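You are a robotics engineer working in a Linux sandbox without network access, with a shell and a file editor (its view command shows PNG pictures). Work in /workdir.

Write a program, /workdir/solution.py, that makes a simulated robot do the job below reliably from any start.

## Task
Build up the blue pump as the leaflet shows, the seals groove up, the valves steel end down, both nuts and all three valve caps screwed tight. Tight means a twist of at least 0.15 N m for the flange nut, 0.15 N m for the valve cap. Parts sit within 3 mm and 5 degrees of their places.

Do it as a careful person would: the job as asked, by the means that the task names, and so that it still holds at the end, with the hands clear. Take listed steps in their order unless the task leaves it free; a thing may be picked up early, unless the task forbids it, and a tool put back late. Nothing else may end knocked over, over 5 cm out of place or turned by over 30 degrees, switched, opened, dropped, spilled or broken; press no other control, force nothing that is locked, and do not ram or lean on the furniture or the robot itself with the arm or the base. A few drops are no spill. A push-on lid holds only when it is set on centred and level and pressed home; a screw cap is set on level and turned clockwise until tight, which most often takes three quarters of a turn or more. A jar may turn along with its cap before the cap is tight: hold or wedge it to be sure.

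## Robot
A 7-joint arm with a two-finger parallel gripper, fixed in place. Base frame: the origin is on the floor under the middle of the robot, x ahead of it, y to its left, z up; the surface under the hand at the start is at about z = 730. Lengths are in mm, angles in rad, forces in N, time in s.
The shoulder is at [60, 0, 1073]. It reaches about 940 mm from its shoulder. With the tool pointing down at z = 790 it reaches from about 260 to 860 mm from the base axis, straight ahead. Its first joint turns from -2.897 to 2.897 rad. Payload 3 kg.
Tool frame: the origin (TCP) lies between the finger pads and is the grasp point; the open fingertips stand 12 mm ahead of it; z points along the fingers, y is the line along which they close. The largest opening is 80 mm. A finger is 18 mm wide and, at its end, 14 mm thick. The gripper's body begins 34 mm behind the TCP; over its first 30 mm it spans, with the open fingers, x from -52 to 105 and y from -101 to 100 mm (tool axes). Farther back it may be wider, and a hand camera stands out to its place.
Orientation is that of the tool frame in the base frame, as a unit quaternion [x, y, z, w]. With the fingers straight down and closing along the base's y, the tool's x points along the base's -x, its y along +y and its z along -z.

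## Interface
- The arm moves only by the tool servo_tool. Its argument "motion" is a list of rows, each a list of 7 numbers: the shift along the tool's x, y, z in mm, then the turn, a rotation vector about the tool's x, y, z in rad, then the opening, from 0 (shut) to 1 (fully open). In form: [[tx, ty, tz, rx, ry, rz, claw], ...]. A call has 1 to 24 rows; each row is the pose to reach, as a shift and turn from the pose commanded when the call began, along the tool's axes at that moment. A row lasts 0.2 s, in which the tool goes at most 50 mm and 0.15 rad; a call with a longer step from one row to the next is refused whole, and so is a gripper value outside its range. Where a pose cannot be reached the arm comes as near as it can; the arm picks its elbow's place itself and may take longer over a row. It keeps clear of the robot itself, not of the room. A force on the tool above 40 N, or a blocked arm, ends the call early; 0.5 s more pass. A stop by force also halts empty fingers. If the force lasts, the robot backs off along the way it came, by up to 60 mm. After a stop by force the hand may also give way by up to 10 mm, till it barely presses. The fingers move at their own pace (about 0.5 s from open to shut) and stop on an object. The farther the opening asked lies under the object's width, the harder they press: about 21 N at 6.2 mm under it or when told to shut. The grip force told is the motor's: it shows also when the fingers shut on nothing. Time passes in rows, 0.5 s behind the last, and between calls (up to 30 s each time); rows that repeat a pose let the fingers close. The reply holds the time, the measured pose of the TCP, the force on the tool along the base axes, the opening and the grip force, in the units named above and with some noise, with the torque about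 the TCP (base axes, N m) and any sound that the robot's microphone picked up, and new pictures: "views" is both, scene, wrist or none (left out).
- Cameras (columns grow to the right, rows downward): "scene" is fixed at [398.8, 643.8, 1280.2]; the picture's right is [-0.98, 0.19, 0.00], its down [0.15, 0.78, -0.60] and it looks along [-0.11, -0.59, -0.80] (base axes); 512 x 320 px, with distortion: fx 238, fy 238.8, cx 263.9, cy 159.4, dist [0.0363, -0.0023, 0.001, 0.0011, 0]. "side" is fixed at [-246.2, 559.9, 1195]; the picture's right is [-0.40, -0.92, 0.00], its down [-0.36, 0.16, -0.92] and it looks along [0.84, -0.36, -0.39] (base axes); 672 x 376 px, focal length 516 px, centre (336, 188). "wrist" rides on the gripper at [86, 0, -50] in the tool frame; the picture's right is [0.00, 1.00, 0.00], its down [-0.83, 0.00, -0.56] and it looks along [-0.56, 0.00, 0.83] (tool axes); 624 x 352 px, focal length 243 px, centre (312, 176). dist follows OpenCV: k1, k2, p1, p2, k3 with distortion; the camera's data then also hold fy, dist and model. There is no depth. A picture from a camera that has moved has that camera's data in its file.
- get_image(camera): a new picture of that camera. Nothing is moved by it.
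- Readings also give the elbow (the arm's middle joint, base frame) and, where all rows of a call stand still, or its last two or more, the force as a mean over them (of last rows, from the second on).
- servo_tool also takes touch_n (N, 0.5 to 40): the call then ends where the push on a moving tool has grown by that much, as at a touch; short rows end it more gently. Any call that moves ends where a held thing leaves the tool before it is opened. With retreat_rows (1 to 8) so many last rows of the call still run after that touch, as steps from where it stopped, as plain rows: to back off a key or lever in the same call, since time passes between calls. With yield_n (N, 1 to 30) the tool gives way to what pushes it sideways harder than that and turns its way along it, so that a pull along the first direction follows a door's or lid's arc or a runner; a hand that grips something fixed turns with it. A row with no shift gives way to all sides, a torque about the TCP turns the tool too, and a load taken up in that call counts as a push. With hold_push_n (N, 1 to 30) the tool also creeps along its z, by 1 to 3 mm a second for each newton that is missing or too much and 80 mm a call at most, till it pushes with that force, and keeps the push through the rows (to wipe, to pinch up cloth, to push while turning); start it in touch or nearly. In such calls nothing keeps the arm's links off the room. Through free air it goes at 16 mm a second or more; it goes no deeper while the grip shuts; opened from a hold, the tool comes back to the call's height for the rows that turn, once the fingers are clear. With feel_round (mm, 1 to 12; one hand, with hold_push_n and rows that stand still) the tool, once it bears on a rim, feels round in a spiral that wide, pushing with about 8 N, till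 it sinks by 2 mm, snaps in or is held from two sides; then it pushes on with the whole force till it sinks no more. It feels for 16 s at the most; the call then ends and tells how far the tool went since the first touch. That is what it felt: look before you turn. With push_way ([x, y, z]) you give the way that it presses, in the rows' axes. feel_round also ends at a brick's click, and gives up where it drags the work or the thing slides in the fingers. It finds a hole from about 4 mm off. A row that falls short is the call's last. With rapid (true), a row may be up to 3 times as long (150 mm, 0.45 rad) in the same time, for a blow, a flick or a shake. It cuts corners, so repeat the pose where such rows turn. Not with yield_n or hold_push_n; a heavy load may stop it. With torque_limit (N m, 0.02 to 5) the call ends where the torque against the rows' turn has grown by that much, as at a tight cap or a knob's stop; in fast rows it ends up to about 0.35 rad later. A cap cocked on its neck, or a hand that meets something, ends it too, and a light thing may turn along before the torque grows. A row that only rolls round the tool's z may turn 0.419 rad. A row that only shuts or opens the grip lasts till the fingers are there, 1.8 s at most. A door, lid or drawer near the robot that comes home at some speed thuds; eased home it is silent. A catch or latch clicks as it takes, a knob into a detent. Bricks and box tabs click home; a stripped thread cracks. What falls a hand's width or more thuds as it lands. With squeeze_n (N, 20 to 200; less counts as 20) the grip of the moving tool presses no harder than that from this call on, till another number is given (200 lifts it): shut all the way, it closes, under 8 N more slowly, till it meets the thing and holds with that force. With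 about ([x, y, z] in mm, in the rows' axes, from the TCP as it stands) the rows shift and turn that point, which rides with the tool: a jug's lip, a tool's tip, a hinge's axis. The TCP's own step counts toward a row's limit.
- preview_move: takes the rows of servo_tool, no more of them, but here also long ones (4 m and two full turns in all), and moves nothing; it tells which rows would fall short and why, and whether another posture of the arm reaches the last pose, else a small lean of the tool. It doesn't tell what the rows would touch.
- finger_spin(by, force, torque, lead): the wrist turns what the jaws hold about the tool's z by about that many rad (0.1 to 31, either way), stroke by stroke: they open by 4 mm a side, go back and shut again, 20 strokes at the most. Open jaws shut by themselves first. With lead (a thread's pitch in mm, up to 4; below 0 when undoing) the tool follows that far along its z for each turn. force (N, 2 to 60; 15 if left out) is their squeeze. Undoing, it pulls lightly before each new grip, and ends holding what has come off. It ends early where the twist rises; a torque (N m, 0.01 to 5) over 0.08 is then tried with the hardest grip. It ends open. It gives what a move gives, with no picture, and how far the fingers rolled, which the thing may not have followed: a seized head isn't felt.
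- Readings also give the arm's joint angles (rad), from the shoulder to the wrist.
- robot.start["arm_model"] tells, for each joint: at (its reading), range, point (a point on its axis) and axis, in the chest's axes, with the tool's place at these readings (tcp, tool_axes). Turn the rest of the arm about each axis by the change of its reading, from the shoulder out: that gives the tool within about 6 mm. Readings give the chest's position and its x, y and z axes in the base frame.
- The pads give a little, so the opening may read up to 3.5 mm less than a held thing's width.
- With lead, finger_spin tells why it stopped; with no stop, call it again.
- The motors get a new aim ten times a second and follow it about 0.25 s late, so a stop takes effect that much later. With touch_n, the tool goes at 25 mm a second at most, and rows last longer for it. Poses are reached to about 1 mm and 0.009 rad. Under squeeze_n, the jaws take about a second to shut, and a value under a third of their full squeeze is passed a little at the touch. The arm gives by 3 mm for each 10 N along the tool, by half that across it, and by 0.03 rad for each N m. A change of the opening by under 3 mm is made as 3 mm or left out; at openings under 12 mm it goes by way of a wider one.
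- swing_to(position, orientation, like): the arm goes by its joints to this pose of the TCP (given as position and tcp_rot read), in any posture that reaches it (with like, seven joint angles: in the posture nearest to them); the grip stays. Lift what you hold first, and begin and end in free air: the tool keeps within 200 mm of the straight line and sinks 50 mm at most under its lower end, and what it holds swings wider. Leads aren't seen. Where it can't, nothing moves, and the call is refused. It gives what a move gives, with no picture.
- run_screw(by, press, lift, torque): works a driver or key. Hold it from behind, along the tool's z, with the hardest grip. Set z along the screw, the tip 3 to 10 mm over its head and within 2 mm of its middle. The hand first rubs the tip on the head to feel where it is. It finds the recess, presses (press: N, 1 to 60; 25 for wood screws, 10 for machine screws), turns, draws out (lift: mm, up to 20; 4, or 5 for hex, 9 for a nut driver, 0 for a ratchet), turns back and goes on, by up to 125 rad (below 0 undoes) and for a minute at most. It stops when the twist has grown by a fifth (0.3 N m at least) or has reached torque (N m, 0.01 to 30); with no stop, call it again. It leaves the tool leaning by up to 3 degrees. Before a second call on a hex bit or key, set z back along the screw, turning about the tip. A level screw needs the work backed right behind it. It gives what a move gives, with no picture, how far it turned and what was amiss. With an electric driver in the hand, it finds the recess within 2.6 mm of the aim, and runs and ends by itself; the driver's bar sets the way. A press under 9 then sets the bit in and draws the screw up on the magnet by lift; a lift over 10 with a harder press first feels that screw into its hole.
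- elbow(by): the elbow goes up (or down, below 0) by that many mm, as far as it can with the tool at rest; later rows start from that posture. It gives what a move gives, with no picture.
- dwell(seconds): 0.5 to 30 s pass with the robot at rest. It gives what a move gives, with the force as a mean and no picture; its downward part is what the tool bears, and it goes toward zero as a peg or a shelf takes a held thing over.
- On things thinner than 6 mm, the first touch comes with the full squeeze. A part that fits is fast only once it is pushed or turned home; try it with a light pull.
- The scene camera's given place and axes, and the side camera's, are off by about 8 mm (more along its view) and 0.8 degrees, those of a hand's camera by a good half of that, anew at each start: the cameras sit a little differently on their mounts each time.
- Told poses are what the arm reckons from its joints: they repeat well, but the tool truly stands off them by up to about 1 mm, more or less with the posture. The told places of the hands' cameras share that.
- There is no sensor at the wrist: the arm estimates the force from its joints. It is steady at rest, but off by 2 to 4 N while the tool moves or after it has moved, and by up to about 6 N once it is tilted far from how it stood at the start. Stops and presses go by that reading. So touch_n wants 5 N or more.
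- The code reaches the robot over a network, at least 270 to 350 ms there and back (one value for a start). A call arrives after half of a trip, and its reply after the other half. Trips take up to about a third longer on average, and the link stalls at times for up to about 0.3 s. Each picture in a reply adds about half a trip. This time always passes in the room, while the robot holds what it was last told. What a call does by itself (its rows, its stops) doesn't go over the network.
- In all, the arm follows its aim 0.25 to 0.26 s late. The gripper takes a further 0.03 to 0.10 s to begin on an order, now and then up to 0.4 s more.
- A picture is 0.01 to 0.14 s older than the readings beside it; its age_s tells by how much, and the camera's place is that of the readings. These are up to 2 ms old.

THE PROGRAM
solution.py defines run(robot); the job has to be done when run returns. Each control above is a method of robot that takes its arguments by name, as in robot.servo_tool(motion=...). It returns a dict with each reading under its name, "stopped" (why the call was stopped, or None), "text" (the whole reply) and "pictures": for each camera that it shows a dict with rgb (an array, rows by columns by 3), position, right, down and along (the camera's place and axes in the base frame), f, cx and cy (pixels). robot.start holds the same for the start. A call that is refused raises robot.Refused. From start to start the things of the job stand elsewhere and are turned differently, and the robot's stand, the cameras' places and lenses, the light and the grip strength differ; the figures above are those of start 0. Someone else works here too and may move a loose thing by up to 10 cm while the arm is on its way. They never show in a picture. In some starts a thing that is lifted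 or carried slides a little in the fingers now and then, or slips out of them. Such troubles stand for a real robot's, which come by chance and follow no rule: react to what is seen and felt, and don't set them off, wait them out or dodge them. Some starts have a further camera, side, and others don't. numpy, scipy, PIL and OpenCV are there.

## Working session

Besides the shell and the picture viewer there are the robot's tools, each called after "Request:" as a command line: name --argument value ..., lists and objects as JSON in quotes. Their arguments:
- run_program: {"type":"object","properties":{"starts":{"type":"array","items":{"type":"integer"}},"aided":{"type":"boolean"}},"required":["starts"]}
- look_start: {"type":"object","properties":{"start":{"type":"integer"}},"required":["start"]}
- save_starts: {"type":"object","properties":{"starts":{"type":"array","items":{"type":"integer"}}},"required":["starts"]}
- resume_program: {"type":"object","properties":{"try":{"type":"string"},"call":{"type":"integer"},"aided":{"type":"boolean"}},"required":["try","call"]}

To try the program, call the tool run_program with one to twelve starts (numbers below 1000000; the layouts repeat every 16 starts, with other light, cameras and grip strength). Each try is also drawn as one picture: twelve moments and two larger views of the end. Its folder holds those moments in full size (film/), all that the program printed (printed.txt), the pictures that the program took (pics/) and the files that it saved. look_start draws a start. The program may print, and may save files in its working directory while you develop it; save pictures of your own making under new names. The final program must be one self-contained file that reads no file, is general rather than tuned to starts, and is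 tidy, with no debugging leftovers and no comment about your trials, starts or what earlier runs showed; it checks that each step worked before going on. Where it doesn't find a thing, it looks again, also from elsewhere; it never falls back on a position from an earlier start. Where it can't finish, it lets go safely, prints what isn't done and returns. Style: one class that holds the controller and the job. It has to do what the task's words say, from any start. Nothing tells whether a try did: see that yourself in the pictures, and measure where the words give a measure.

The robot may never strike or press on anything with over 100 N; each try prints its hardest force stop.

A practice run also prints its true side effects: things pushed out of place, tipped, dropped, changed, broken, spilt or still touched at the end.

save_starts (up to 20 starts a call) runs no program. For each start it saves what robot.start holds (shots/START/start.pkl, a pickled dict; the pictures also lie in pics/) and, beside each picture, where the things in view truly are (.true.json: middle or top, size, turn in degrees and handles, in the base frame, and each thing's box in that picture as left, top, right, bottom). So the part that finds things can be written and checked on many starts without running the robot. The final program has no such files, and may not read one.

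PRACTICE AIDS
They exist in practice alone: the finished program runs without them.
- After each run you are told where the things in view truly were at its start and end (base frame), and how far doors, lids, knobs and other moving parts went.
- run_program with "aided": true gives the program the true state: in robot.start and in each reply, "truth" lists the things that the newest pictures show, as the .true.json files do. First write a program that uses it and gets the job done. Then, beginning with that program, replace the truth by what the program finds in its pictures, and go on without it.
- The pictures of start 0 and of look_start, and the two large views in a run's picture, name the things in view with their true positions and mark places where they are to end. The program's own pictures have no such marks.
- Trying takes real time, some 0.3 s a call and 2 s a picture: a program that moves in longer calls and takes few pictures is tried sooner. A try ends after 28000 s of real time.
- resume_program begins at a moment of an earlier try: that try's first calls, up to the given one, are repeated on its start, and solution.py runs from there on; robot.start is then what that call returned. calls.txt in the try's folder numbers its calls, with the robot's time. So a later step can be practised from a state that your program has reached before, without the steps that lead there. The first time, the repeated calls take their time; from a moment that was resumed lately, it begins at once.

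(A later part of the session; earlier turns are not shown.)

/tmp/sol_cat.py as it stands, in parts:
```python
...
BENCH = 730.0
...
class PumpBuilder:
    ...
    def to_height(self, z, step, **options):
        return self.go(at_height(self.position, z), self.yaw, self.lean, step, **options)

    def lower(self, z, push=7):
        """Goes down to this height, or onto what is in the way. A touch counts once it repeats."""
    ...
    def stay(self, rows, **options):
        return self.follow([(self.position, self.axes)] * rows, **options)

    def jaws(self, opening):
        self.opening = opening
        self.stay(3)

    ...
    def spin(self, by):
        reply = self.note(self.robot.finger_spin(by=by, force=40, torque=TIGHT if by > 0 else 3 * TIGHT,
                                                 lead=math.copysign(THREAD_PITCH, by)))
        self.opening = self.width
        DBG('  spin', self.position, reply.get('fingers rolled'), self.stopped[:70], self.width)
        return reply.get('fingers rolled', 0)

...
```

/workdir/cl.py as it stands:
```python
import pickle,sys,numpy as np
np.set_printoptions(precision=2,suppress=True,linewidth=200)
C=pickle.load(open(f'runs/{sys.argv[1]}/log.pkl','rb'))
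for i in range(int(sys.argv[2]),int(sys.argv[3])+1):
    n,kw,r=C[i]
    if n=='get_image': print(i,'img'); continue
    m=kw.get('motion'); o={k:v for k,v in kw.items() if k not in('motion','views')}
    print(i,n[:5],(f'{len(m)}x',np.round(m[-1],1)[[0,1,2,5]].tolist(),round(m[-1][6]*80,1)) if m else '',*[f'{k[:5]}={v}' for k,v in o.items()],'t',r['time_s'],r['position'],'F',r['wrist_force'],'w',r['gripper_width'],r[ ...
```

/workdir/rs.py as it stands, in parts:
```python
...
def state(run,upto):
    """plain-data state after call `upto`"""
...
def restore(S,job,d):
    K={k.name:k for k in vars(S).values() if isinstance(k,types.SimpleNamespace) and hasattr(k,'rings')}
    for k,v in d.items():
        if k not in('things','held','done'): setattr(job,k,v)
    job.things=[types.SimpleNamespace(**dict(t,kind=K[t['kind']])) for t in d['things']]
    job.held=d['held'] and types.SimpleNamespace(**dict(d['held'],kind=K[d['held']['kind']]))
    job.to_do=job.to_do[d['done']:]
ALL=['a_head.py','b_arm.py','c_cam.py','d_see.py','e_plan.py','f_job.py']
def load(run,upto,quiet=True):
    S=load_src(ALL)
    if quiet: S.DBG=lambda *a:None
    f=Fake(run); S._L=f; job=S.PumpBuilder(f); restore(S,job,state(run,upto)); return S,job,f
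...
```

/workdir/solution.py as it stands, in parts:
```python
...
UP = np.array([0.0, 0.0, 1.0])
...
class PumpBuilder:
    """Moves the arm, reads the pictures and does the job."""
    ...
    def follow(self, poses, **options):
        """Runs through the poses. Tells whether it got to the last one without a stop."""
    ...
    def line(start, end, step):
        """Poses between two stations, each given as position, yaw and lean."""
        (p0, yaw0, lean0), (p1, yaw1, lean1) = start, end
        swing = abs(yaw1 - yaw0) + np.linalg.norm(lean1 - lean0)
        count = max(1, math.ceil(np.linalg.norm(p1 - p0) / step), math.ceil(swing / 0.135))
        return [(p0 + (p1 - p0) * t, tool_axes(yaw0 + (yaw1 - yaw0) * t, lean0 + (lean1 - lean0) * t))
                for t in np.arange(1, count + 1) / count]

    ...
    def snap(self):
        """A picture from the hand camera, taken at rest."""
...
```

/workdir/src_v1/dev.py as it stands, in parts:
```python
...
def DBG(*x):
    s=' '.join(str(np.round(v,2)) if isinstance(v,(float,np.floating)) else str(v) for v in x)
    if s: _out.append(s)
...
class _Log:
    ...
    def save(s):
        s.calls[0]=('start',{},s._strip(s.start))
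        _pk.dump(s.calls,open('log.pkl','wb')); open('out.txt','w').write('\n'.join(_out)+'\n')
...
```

View /workdir/v/a.png

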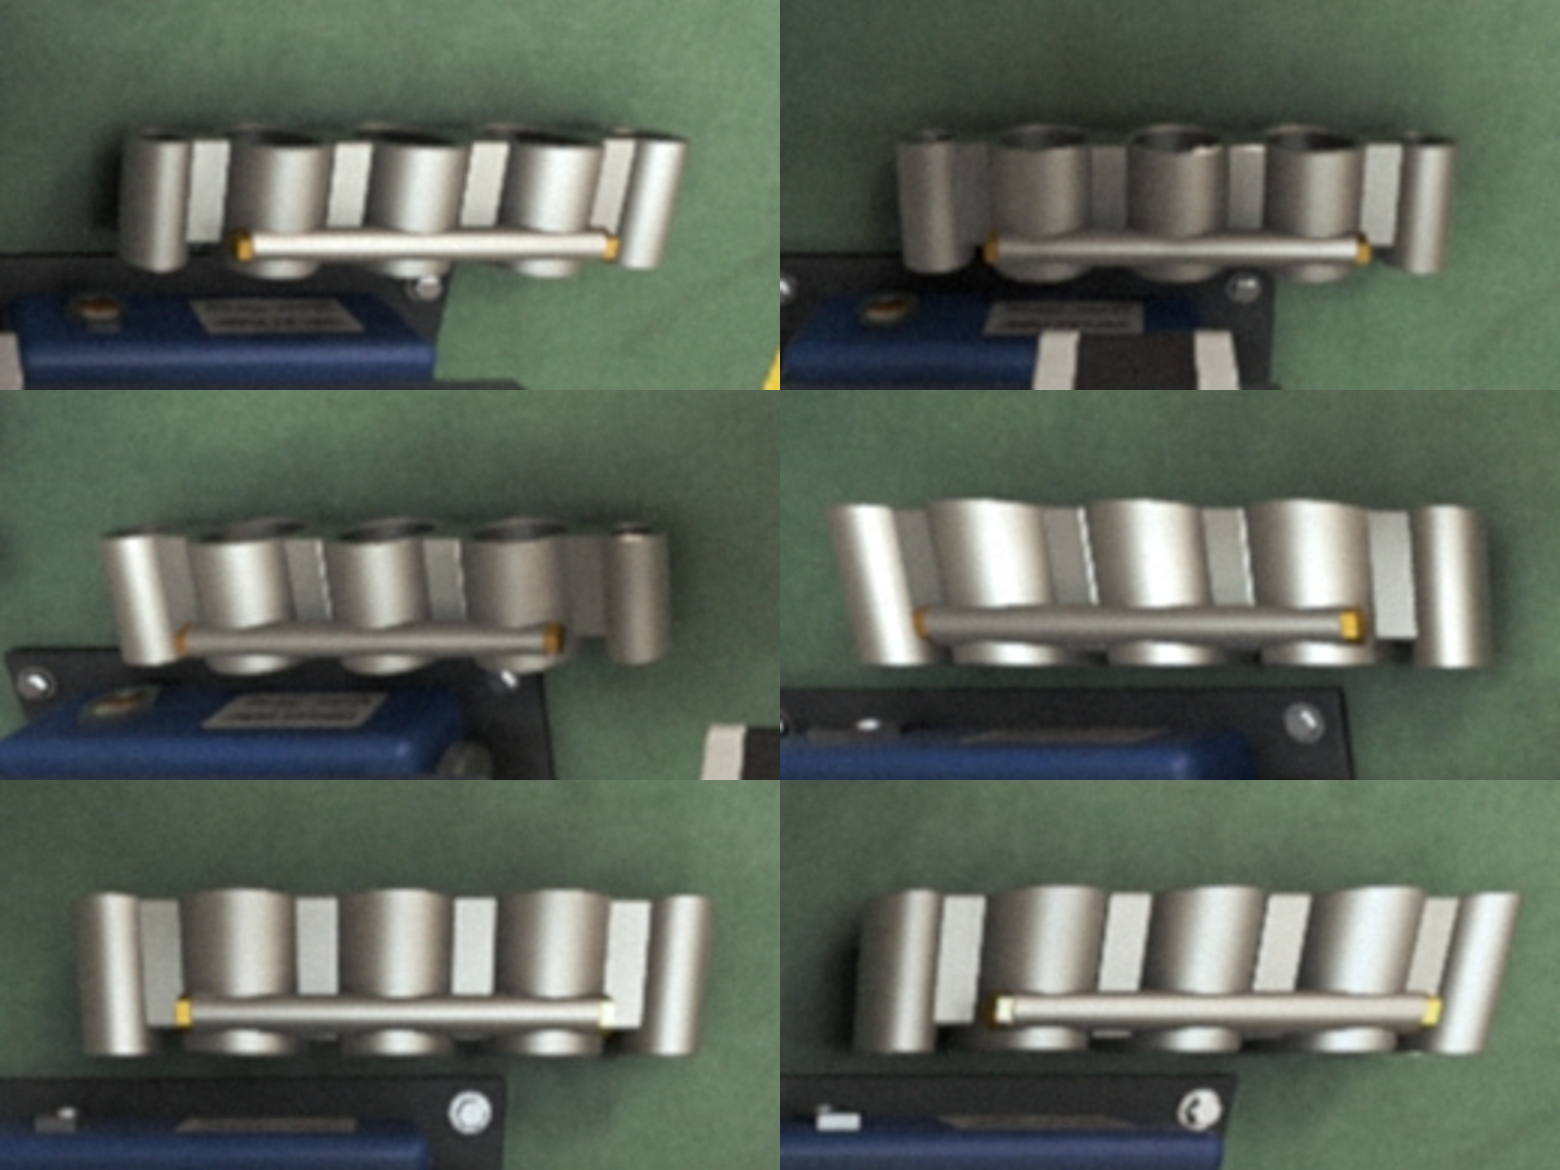

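```bash
cd /workdir && sed -n '462,468p' runs/026_start31/calls.txt | cut -c1-120; cat > mkdev.py <<'E'
"""mkdev.py run call devfile : solution.py that restores the job's state at that call and runs DEV(job)"""
from rs import *
import base64, zlib
run,call,dev=sys.argv[1:4]
d=state('runs/'+run,int(call))
def plain(x):
    if isinstance(x,np.ndarray): return ('nd',x.dtype.str,x.shape,x.tobytes())
    if isinstance(x,types.SimpleNamespace): return ('ns',plain(vars(x)))
    if isinstance(x,dict): return {k:plain(v) for k,v in x.items()}
    if isinstance(x,(list,tuple)): return type(x)(plain(v) for v in x)
    return x.item() if isinstance(x,np.generic) else x
blob=base64.b64encode(zlib.compress(pickle.dumps(plain(d),2))).decode()
import inspect
src=''.join(open('src/'+f).read() for f in ALL+['dev.py'])+f'''
import base64, zlib, types, sys
def _un(x):
    if isinstance(x,tuple) and x and isinstance(x[0],str) and x[0]=='nd': return np.frombuffer(x[3],x[1]).reshape(x[2]).copy()
    if isinstance(x,tuple) and x and isinstance(x[0],str) and x[0]=='ns': return SimpleNamespace(**_un(x[1]))
    if isinstance(x,dict): return {{k:_un(v) for k,v in x.items()}}
    if isinstance(x,(list,tuple)): return type(x)(_un(v) for v in x)
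    return x
{inspect.getsource(restore)}
def SETUP(job):
    restore(SimpleNamespace(**globals()),job,_un(_pk.loads(zlib.decompress(base64.b64decode("{blob}")))))
def SHOW(job,name,tag=''):
    job.snap(); T=_L.truth or []
    DBG(tag,len(_L.calls)-1,job.position,'w',job.width,job.squeeze,[(t['centre'],t['yaw'],t['tilt']) for t in (T['things'] if isinstance(T,dict) else T) if name in t['name']])
def _run(robot):
    job=PumpBuilder(robot); SETUP(job); DEV(job)
'''+open(dev).read()
open('solution.py','w').write(src); compile(src,'s','exec'); print(len(src))
E
mkdir -p x; cat > x/a.py <<'E'
def DEV(job):
    for k in range(14):
        job.follow(job.line((job.position,job.yaw,job.lean),(job.position+10*UP,job.yaw,job.lean),5))
        SHOW(job,'head',job.stopped[:45])
        if job.width<30: break
E
python3 mkdev.py 026_start31 465 x/a.py
```

```text
462 697.7 s servo_tool
463 699.4 s servo_tool
464 699.8 s get_image
465 701.4 s servo_tool
466 703.0 s servo_tool
467 704.3 s servo_tool
468 706.1 s servo_tool
92927
```

Request:
resume_program --try "026_start31" --call 465 --aided true

```text
start 31: the program ran to its end; ended at 709 s after 8 calls; force stops 0; side effects: none; picture: runs/027_start31/film.png
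truly, at the start (base frame, mm): alloy pump head middle [421.0, 313.0, 755.0], turned 130.0 degrees; hollow dowel middle [514.0, 299.0, 736.0], turned -142.0 degrees; hollow dowel middle [529.0, 511.0, 736.0], turned 84.0 degrees; seal retainer middle [393.0, 664.0, 735.0], turned 101.0 degrees; cup seal middle [326.0, 445.0, 734.0], turned 34.0 degrees; cage valve middle [580.0, 170.0, 742.0], turned -64.0 degrees; seal retainer middle [581.0, 460.0, 735.0], turned -118.0 degrees; cup seal middle [308.0, 334.0, 734.0], turned -60.0 degrees; cage valve middle [605.0, 202.0, 742.0], turned -13.0 degrees; seal retainer middle [423.0, 517.0, 735.0], turned -89.0 degrees; cup seal middle [271.0, 482.0, 734.0], turned -174.0 degrees; cage valve middle [554.0, 224.0, 742.0], turned 36.0 degrees; flange nut middle [472.0, 564.0, 737.0], turned 138.0 degrees; flange nut middle [727.0, 223.0, 737.0], turned 66.0 degrees; valve cap middle [419.0, 205.0, 739.0], turned -23.0 degrees; valve cap middle [507.0, 189.0, 739.0], turned -76.0 degrees
truly, at the end (base frame, mm): alloy pump head middle [366.0, 293.0, 753.0], turned 143.0 degrees; hollow dowel middle [476.0, 436.0, 800.0], turned -54.0 degrees; hollow dowel middle [606.0, 306.0, 800.0], turned -171.0 degrees; seal retainer middle [541.0, 371.0, 799.0], turned 111.0 degrees; cup seal middle [541.0, 371.0, 808.0], turned 69.0 degrees; cage valve middle [580.0, 170.0, 742.0], turned -64.0 degrees; seal retainer middle [506.0, 407.0, 799.0], turned -47.0 degrees; cup seal middle [506.0, 407.0, 808.0], turned 26.0 degrees; cage valve middle [605.0, 202.0, 742.0], turned -13.0 degrees; seal retainer middle [577.0, 336.0, 799.0], turned -39.0 degrees; cup seal middle [576.0, 336.0, 808.0], turned -154.0 degrees; cage valve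 middle [554.0, 224.0, 742.0], turned 36.0 degrees; flange nut middle [472.0, 564.0, 737.0], turned 138.0 degrees; flange nut middle [727.0, 223.0, 737.0], turned 66.0 degrees; valve cap middle [416.0, 195.0, 739.0], turned -41.0 degrees; valve cap middle [507.0, 189.0, 739.0], turned -76.0 degrees
```

```bash
cd /workdir && cat runs/027_start31/out.txt; ls runs/027_start31/pics runs/027_start31/film; python3 - <<'E'
from PIL import Image
import glob,numpy as np
F=sorted(glob.glob('/workdir/runs/027_start31/pics/*wrist.png'))[-4:]
ims=[np.array(Image.open(f).convert('RGB')) for f in F]
Image.fromarray(np.vstack([np.hstack(ims[:2]),np.hstack(ims[2:])])).save('/workdir/v/a.png')
E
```

```text
 2 [397.9 327.9 796.5] w 47.5 24.3 [([399.0, 327.0, 780.0], 135.0, 0)]
 4 [398.1 327.8 806.3] w 47.5 23.4 [([399.0, 327.0, 790.0], 135.0, 0)]
  !! 5 [398.6, 327.9, 816.6] 37.3 stopped in row 2: the held thing left the tool; the commanded pose is 
  !! tilted 6 ('alloy pump head', 366.0, 293.0, 753.0, 85)
stopped in row 2: the held thing left the too 6 [398.6 327.9 816.6] w 37.3 0.0 [([366.0, 293.0, 753.0], 143.0, 85)]
 8 [398.4 327.4 826.4] w 0.0 18.3 [([366.0, 293.0, 753.0], 143.0, 85)]
wall 13.65 cpu 0.71
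runs/027_start31/film:
00_0s.png
01_25s.png
02_61s.png
03_90s.png
04_130s.png
05_164s.png
06_236s.png
07_292s.png
08_402s.png
09_497s.png
10_645s.png
11_709s.png

runs/027_start31/pics:
518_wrist.json
518_wrist.png
520_wrist.json
520_wrist.png
522_wrist.json
522_wrist.png
524_wrist.json
524_wrist.png
```

View /workdir/v/a.png

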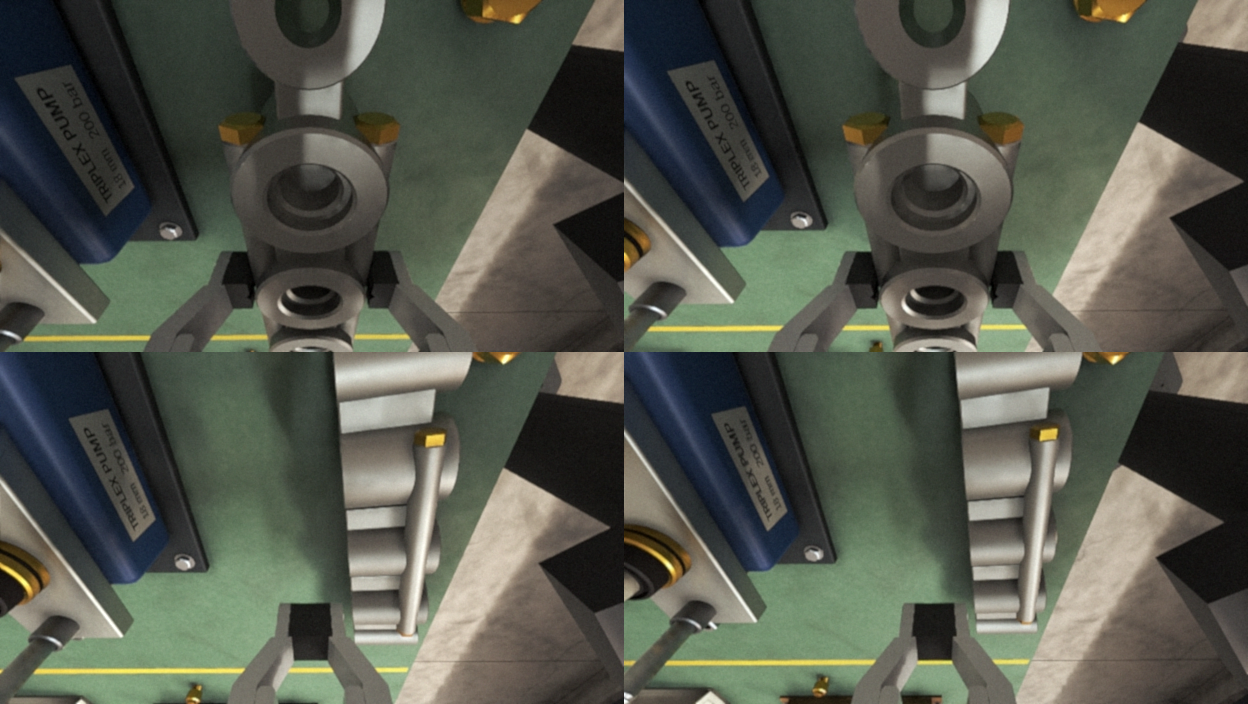

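```bash
cd /workdir && cat > x/a.py <<'E'
def DEV(job):
    job.opening=42; job.stay(4); SHOW(job,'head')
    job.to_height(930,15); SHOW(job,'head',job.stopped[:45])
E
python3 mkdev.py 026_start31 465 x/a.py
```

```text
92859
```

Request:
resume_program --try "026_start31" --call 465 --aided true

```text
start 31: the program ran to its end; ended at 708 s after 5 calls; force stops 0; side effects: none; picture: runs/028_start31/film.png
truly, at the start (base frame, mm): alloy pump head middle [421.0, 313.0, 755.0], turned 130.0 degrees; hollow dowel middle [514.0, 299.0, 736.0], turned -142.0 degrees; hollow dowel middle [529.0, 511.0, 736.0], turned 84.0 degrees; seal retainer middle [393.0, 664.0, 735.0], turned 101.0 degrees; cup seal middle [326.0, 445.0, 734.0], turned 34.0 degrees; cage valve middle [580.0, 170.0, 742.0], turned -64.0 degrees; seal retainer middle [581.0, 460.0, 735.0], turned -118.0 degrees; cup seal middle [308.0, 334.0, 734.0], turned -60.0 degrees; cage valve middle [605.0, 202.0, 742.0], turned -13.0 degrees; seal retainer middle [423.0, 517.0, 735.0], turned -89.0 degrees; cup seal middle [271.0, 482.0, 734.0], turned -174.0 degrees; cage valve middle [554.0, 224.0, 742.0], turned 36.0 degrees; flange nut middle [472.0, 564.0, 737.0], turned 138.0 degrees; flange nut middle [727.0, 223.0, 737.0], turned 66.0 degrees; valve cap middle [419.0, 205.0, 739.0], turned -23.0 degrees; valve cap middle [507.0, 189.0, 739.0], turned -76.0 degrees
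truly, at the end (base frame, mm): alloy pump head middle [357.0, 284.0, 755.0], turned 137.0 degrees; hollow dowel middle [476.0, 436.0, 800.0], turned -54.0 degrees; hollow dowel middle [606.0, 306.0, 800.0], turned -171.0 degrees; seal retainer middle [541.0, 371.0, 799.0], turned 111.0 degrees; cup seal middle [541.0, 371.0, 808.0], turned 69.0 degrees; cage valve middle [580.0, 170.0, 742.0], turned -64.0 degrees; seal retainer middle [506.0, 407.0, 799.0], turned -47.0 degrees; cup seal middle [506.0, 407.0, 808.0], turned 26.0 degrees; cage valve middle [605.0, 202.0, 742.0], turned -13.0 degrees; seal retainer middle [577.0, 336.0, 799.0], turned -39.0 degrees; cup seal middle [576.0, 336.0, 808.0], turned -154.0 degrees; cage valve middle [554.0, 224.0, 742.0], turned 36.0 degrees; flange nut middle [472.0, 564.0, 737.0], turned 138.0 degrees; flange nut middle [727.0, 223.0, 737.0], turned 66.0 degrees; valve cap middle [413.0, 192.0, 739.0], turned -23.0 degrees; valve cap middle [688.0, 323.0, 739.0], turned -12.0 degrees
```

```bash
cd /workdir && cat runs/028_start31/out.txt
```

```text
 2 [398.5 327.8 786. ] w 47.5 24.3 [([399.0, 327.0, 769.0], 135.0, 0)]
  !! 3 [397.7, 327.7, 848.8] 41.9 stopped in row 5: the held thing left the tool; the commanded pose is 
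  !! tilted 5 ('alloy pump head', 357.0, 284.0, 755.0, 85)
 5 [398.6 327.5 930.2] w 42.2 0.1 [([357.0, 284.0, 755.0], 137.0, 85)]
wall 10.32 cpu 0.3
```

```bash
cd /workdir && cat > x/a.py <<'E'
def DEV(job):
    job.lower(770.5); job.jaws(60); job.to_height(BENCH+20,3,touch_n=8); job.opening=52; job.stay(2); job.opening=0; job.stay(4); SHOW(job,'head')
    for k in range(4):
        job.to_height(job.position[2]+30,10); SHOW(job,'head',job.stopped[:45])
E
python3 mkdev.py 026_start31 465 x/a.py
```

```text
92998
```

Request:
resume_program --try "026_start31" --call 465 --aided true

```text
start 31: the program ran to its end; ended at 720 s after 14 calls; force stops 0; side effects: tp head is still touched; picture: runs/029_start31/film.png
truly, at the start (base frame, mm): alloy pump head middle [421.0, 313.0, 755.0], turned 130.0 degrees; hollow dowel middle [514.0, 299.0, 736.0], turned -142.0 degrees; hollow dowel middle [529.0, 511.0, 736.0], turned 84.0 degrees; seal retainer middle [393.0, 664.0, 735.0], turned 101.0 degrees; cup seal middle [326.0, 445.0, 734.0], turned 34.0 degrees; cage valve middle [580.0, 170.0, 742.0], turned -64.0 degrees; seal retainer middle [581.0, 460.0, 735.0], turned -118.0 degrees; cup seal middle [308.0, 334.0, 734.0], turned -60.0 degrees; cage valve middle [605.0, 202.0, 742.0], turned -13.0 degrees; seal retainer middle [423.0, 517.0, 735.0], turned -89.0 degrees; cup seal middle [271.0, 482.0, 734.0], turned -174.0 degrees; cage valve middle [554.0, 224.0, 742.0], turned 36.0 degrees; flange nut middle [472.0, 564.0, 737.0], turned 138.0 degrees; flange nut middle [727.0, 223.0, 737.0], turned 66.0 degrees; valve cap middle [419.0, 205.0, 739.0], turned -23.0 degrees; valve cap middle [507.0, 189.0, 739.0], turned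 -76.0 degrees
truly, at the end (base frame, mm): alloy pump head middle [398.0, 326.0, 875.0], turned 135.0 degrees; hollow dowel middle [476.0, 436.0, 800.0], turned -54.0 degrees; hollow dowel middle [606.0, 306.0, 800.0], turned -171.0 degrees; seal retainer middle [541.0, 371.0, 799.0], turned 111.0 degrees; cup seal middle [541.0, 371.0, 808.0], turned 69.0 degrees; cage valve middle [580.0, 170.0, 742.0], turned -64.0 degrees; seal retainer middle [506.0, 407.0, 799.0], turned -47.0 degrees; cup seal middle [506.0, 407.0, 808.0], turned 26.0 degrees; cage valve middle [605.0, 202.0, 742.0], turned -13.0 degrees; seal retainer middle [577.0, 336.0, 799.0], turned -39.0 degrees; cup seal middle [576.0, 336.0, 808.0], turned -154.0 degrees; cage valve middle [554.0, 224.0, 742.0], turned 36.0 degrees; flange nut middle [472.0, 564.0, 737.0], turned 138.0 degrees; flange nut middle [727.0, 223.0, 737.0], turned 66.0 degrees; valve cap middle [419.0, 205.0, 739.0], turned -23.0 degrees; valve cap middle [688.0, 323.0, 739.0], turned -12.0 degrees
```

```bash
cd /workdir && grep -v lower runs/029_start31/out.txt; cat > last.py <<'E'
from PIL import Image
import glob,numpy as np,sys
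F=sorted(glob.glob(f'/workdir/runs/{sys.argv[1]}/pics/*wrist.png'),key=lambda f:int(f.split('/')[-1].split('_')[0]))
ims=[np.array(Image.open(F[int(k)]).convert('RGB')) for k in sys.argv[2:]]
if len(ims)%2: ims.append(0*ims[0])
Image.fromarray(np.vstack([np.hstack(ims[i:i+2]) for i in range(0,len(ims),2)])).save('/workdir/v/a.png')
E
python3 last.py 029_start31 0 2
```

```text
 6 [397.8 327.7 750. ] w 41.9 23.9 [([399.0, 326.0, 755.0], 135.0, 0)]
 8 [398.  327.1 780. ] w 41.9 23.6 [([399.0, 326.0, 785.0], 135.0, 0)]
 10 [398.  327.4 809.7] w 41.9 23.9 [([399.0, 326.0, 814.0], 135.0, 0)]
 12 [398.1 327.3 839.7] w 41.9 23.7 [([399.0, 326.0, 844.0], 135.0, 0)]
 14 [397.4 327.  870.4] w 41.9 23.9 [([398.0, 326.0, 875.0], 135.0, 0)]
wall 27.43 cpu 0.35
```

View /workdir/v/a.png

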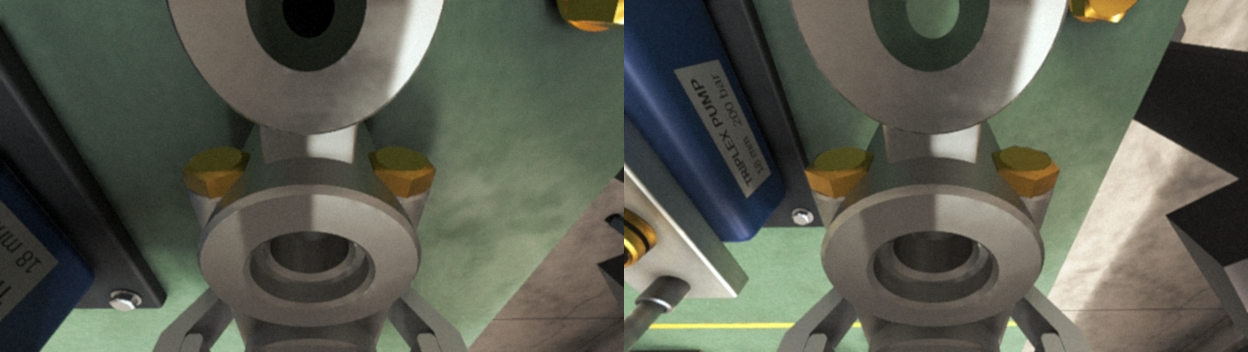

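```bash
cd /workdir && python3 cl.py 026_start31 459 463; cat > x/a.py <<'E'
def DEV(job):
    job.to_height(BENCH+20,3,touch_n=8); job.opening=52; job.stay(2); job.opening=0; job.stay(4); SHOW(job,'head')
    for k in range(4):
        job.to_height(job.position[2]+30,10); SHOW(job,'head',job.stopped[:45])
E
python3 mkdev.py 026_start31 461 x/a.py
```

```text
459 servo ('2x', [0.0, 0.0, 19.8, -0.0], 60.2) touch=10 t 692.4 [398.5, 327.7, 800.8] F [-0.4, 1.7, 1.0] w 60.1 0.0 
460 servo ('10x', [-0.2, 0.0, 29.8, -0.0], 60.2) touch=8 t 695.3 [398.6, 328.2, 770.9] F [0.0, -0.6, 1.3] w 60.1 0.1 
461 servo ('1x', [0.0, 0.3, -0.1, 0.0], 60.2) t 696.5 [397.9, 327.7, 771.3] F [0.3, 1.1, 0.8] w 60.1 0.1 
462 servo ('2x', [0.0, 0.0, 0.0, 0.0], 53.2) t 697.7 [397.9, 327.8, 771.3] F [0.2, 1.0, 0.6] w 53.1 0.1 
463 servo ('2x', [0.0, 0.0, 0.0, 0.0], 0.0) t 699.4 [398.0, 327.8, 771.3] F [0.2, 1.1, 0.7] w 47.5 24.1 
92642
```

Request:
resume_program --try "026_start31" --call 461 --aided true

```text
start 31: the program ran to its end; ended at 712 s after 13 calls; force stops 0; side effects: none; picture: runs/030_start31/film.png
truly, at the start (base frame, mm): alloy pump head middle [421.0, 313.0, 755.0], turned 130.0 degrees; hollow dowel middle [514.0, 299.0, 736.0], turned -142.0 degrees; hollow dowel middle [529.0, 511.0, 736.0], turned 84.0 degrees; seal retainer middle [393.0, 664.0, 735.0], turned 101.0 degrees; cup seal middle [326.0, 445.0, 734.0], turned 34.0 degrees; cage valve middle [580.0, 170.0, 742.0], turned -64.0 degrees; seal retainer middle [581.0, 460.0, 735.0], turned -118.0 degrees; cup seal middle [308.0, 334.0, 734.0], turned -60.0 degrees; cage valve middle [605.0, 202.0, 742.0], turned -13.0 degrees; seal retainer middle [423.0, 517.0, 735.0],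 turned -89.0 degrees; cup seal middle [271.0, 482.0, 734.0], turned -174.0 degrees; cage valve middle [554.0, 224.0, 742.0], turned 36.0 degrees; flange nut middle [472.0, 564.0, 737.0], turned 138.0 degrees; flange nut middle [727.0, 223.0, 737.0], turned 66.0 degrees; valve cap middle [419.0, 205.0, 739.0], turned -23.0 degrees; valve cap middle [507.0, 189.0, 739.0], turned -76.0 degrees
truly, at the end (base frame, mm): alloy pump head middle [434.0, 364.0, 753.0], turned 134.0 degrees; hollow dowel middle [476.0, 436.0, 800.0], turned -54.0 degrees; hollow dowel middle [606.0, 306.0, 800.0], turned -171.0 degrees; seal retainer middle [541.0, 371.0, 799.0], turned 111.0 degrees; cup seal middle [541.0, 371.0, 808.0], turned 69.0 degrees; cage valve middle [580.0, 170.0, 742.0], turned -64.0 degrees; seal retainer middle [506.0, 407.0, 799.0], turned -47.0 degrees; cup seal middle [506.0, 407.0, 808.0], turned 26.0 degrees; cage valve middle [605.0, 202.0, 742.0], turned -13.0 degrees; seal retainer middle [577.0, 336.0, 799.0], turned -39.0 degrees; cup seal middle [576.0, 336.0, 808.0], turned -154.0 degrees; cage valve middle [554.0, 224.0, 742.0], turned 36.0 degrees; flange nut middle [472.0, 564.0, 737.0], turned 138.0 degrees; flange nut middle [727.0, 223.0, 737.0], turned 66.0 degrees; valve cap middle [419.0, 205.0, 739.0], turned -23.0 degrees; valve cap middle [507.0, 189.0, 739.0], turned -76.0 degrees
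```

```bash
cd /workdir && grep -v lower runs/030_start31/out.txt
```

```text
 4 [398.4 327.9 750. ] w 41.9 23.8 [([399.0, 327.0, 755.0], 135.0, 0)]
 6 [398.4 327.2 779.2] w 41.9 24.1 [([399.0, 326.0, 784.0], 135.0, 0)]
  !! 7 [398.3, 327.5, 809.6] 0.0 stopped in row 3: the held thing left the tool; the commanded pose is 
  !! tilted 9 ('alloy pump head', 434.0, 364.0, 753.0, 85)
 9 [398.4 327.4 809.6] w 0.0 15.3 [([434.0, 364.0, 753.0], 134.0, 85)]
 11 [398.1 326.6 839.3] w 0.0 14.5 [([434.0, 364.0, 753.0], 134.0, 85)]
 13 [398.6 327.5 869. ] w 0.0 15.0 [([434.0, 364.0, 753.0], 134.0, 85)]
wall 19.24 cpu 0.67
```

```bash
cd /workdir && python3 - <<'E'
import pickle
C=pickle.load(open('runs/026_start25/log.pkl','rb'))
print(C[617][2]['text'][-420:]); print([l for l in C[616][2]['text'].split('\n') if 'allow' in l])
for i,(n,k,r) in enumerate(C):
    if n=='finger_spin' and i<620: print(i,r['time_s']-C[i-1][2].get('time_s',0),r['fingers rolled'],r['strokes'],r['position'],r['joint angles'])
E
cat > x/a.py <<'E'
def DEV(job):
    SHOW(job,'cap')
    for k in range(7):
        job.spin(2); SHOW(job,'cap',job.stopped[:45]); DBG(_L.calls[-2][2]['joint angles'])
E
python3 mkdev.py 026_start25 616 x/a.py
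```

```text
0.1
joint angles: [0.771, 0.501, 0.332, 1.95, -0.23, 0.735, -0.705]
elbow: [199.0, 173.1, 1313.1]
chest position: [-0.1, 0.0, 1072.8]
chest axes: [[1.0, 0.0, 0.0001], [0.0, 1.0, 0.0001], [-0.0001, -0.0001, 1.0]]
stops so far: 1, the hardest at 40 N
stopped: the force on the tool passed its limit at 40 N (the readings are from after the stop); the commanded pose is now the measured one
fingers rolled: 7.505
strokes: 3
["joints allow a turn about the tool's z of: [4.712, -2.094]"]
437 40.0 12.008 5 [412.1, 544.9, 866.0] [0.894, 0.567, 0.11, 1.817, -0.066, 0.771, 0.475]
439 47.799999999999955 12.008 6 [412.1, 545.1, 863.9] [0.77, 0.586, 0.248, 1.812, -0.187, 0.78, 0.003]
441 48.299999999999955 12.008 6 [411.9, 544.8, 861.8] [0.632, 0.62, 0.403, 1.799, -0.33, 0.808, -0.471]
444 14.899999999999977 1.85 3 [412.2, 545.0, 859.5] [0.761, 0.592, 0.257, 1.82, -0.208, 0.757, 0.3]
479 40.10000000000002 12.008 5 [228.5, 545.1, 865.2] [1.124, 0.377, 0.147, 2.149, -0.099, 0.62, 0.782]
481 49.19999999999993 12.008 6 [228.1, 544.6, 863.4] [1.206, 0.375, 0.066, 2.157, -0.052, 0.599, 0.183]
484 48.499999999999886 12.008 6 [228.0, 544.8, 861.8] [1.056, 0.391, 0.215, 2.143, -0.143, 0.627, -0.311]
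486 15.099999999999909 1.868 3 [228.2, 545.1, 860.7] [1.147, 0.387, 0.122, 2.145, -0.075, 0.616, 0.504]
617 42.100000000000136 7.505 3 [346.6, 547.4, 872.2] [0.771, 0.501, 0.332, 1.95, -0.23, 0.735, -0.705]
91695
```

Request:
resume_program --try "026_start25" --call 616 --aided true

```text
start 25: the program ran to its end; ended at 1388 s after 15 calls; force stops 0; side effects: none; picture: runs/031_start25/film.png
truly, at the start (base frame, mm): alloy pump head middle [304.0, 409.0, 755.0], turned -175.0 degrees; hollow dowel middle [84.0, 612.0, 736.0], turned -134.0 degrees; hollow dowel middle [80.0, 512.0, 736.0], turned -94.0 degrees; seal retainer middle [161.0, 442.0, 735.0], turned 177.0 degrees; cup seal middle [128.0, 366.0, 734.0], turned 111.0 degrees; cage valve middle [521.0, 496.0, 742.0], turned 13.0 degrees; seal retainer middle [282.0, 477.0, 735.0], turned -177.0 degrees; cup seal middle [120.0, 543.0, 734.0], turned -1.0 degrees; cage valve middle [507.0, 441.0, 742.0], turned 64.0 degrees; seal retainer middle [358.0, 655.0, 735.0], turned -93.0 degrees; cup seal middle [224.0, 685.0, 734.0], turned -109.0 degrees; cage valve middle [415.0, 643.0, 742.0], turned -107.0 degrees; flange nut middle [464.0, 629.0, 737.0], turned 132.0 degrees; flange nut middle [304.0, 657.0, 737.0], turned 124.0 degrees; valve cap middle [582.0, 451.0, 739.0], turned -62.0 degrees; valve cap middle [426.0, 472.0, 739.0], turned 18.0 degrees
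truly, at the end (base frame, mm): alloy pump head middle [320.0, 544.0, 818.0], turned 180.0 degrees; hollow dowel middle [412.0, 545.0, 800.0], turned -93.0 degrees; hollow dowel middle [228.0, 545.0, 800.0], turned -97.0 degrees; seal retainer middle [370.0, 545.0, 799.0], turned 176.0 degrees; cup seal middle [370.0, 545.0, 808.0], turned -180.0 degrees; cage valve middle [320.0, 545.0, 839.0], turned 88.0 degrees; seal retainer middle [270.0, 545.0, 799.0], turned -82.0 degrees; cup seal middle [270.0, 545.0, 808.0], turned 126.0 degrees; cage valve middle [370.0, 544.0, 839.0], turned 154.0 degrees; seal retainer middle [320.0, 545.0, 799.0], turned -148.0 degrees; cup seal middle [320.0, 545.0, 808.0], turned -52.0 degrees; cage valve middle [270.0, 545.0, 839.0], turned -151.0 degrees; flange nut middle [412.0, 545.0, 850.0], turned 108.0 degrees; flange nut middle [228.0, 545.0, 850.0], turned 47.0 degrees; valve cap middle [582.0, 451.0, 739.0], turned -62.0 degrees; valve cap middle [426.0, 472.0, 739.0], turned 18.0 degrees
```

```bash
cd /workdir && grep -v lower runs/031_start25/out.txt | cut -c1-200; python3 last.py 031_start25 0 1 3 5
```

```text
 1 [369.9 544.2 863. ] w 23.6 25.1 [([582.0, 451.0, 739.0], -62.0, 0), ([426.0, 472.0, 739.0], 18.0, 0)]
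  spin [370.3 544.3 862.4] 2.01  37.6
 3 [370.3 544.3 862.4] w 37.6 0.1 [([582.0, 451.0, 739.0], -62.0, 0), ([426.0, 472.0, 739.0], 18.0, 0)]
[0.84, 0.525, 0.225, 1.918, -0.171, 0.721, 0.019]
  spin [369.9 544.2 862.1] 2.01  37.6
 5 [369.9 544.2 862.1] w 37.6 0.1 [([582.0, 451.0, 739.0], -62.0, 0), ([426.0, 472.0, 739.0], 18.0, 0)]
[1.119, 0.515, -0.07, 1.922, 0.052, 0.71, 1.876]
  spin [370.2 544.  862.1] 2.01  37.6
 7 [370.2 544.  862.1] w 37.6 0.0 [([582.0, 451.0, 739.0], -62.0, 0), ([426.0, 472.0, 739.0], 18.0, 0)]
[1.086, 0.513, -0.035, 1.92, 0.026, 0.712, 1.794]
  spin [370.1 544.1 864.5] 2.01  37.6
 9 [370.1 544.1 864.5] w 37.6 0.1 [([582.0, 451.0, 739.0], -62.0, 0), ([426.0, 472.0, 739.0], 18.0, 0)]
[1.396, 0.543, -0.363, 1.913, 0.281, 0.74, 1.511]
  spin [370.4 543.9 864.2] 2.01  37.6
 11 [370.4 543.9 864.2] w 37.6 0.0 [([582.0, 451.0, 739.0], -62.0, 0), ([426.0, 472.0, 739.0], 18.0, 0)]
[1.307, 0.529, -0.271, 1.916, 0.213, 0.731, 1.445]
  spin [370.1 544.3 865.7] 2.01  37.2
 13 [370.1 544.3 865.7] w 37.2 0.0 [([582.0, 451.0, 739.0], -62.0, 0), ([426.0, 472.0, 739.0], 18.0, 0)]
[1.274, 0.518, -0.234, 1.922, 0.19, 0.723, 1.339]
  spin [370.2 544.3 866.8] 2.01  37.2
 15 [370.2 544.3 866.8] w 37.2 0.0 [([582.0, 451.0, 739.0], -62.0, 0), ([426.0, 472.0, 739.0], 18.0, 0)]
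[1.316, 0.524, -0.279, 1.916, 0.227, 0.735, 1.203]
wall 279.68 cpu 1.26
```

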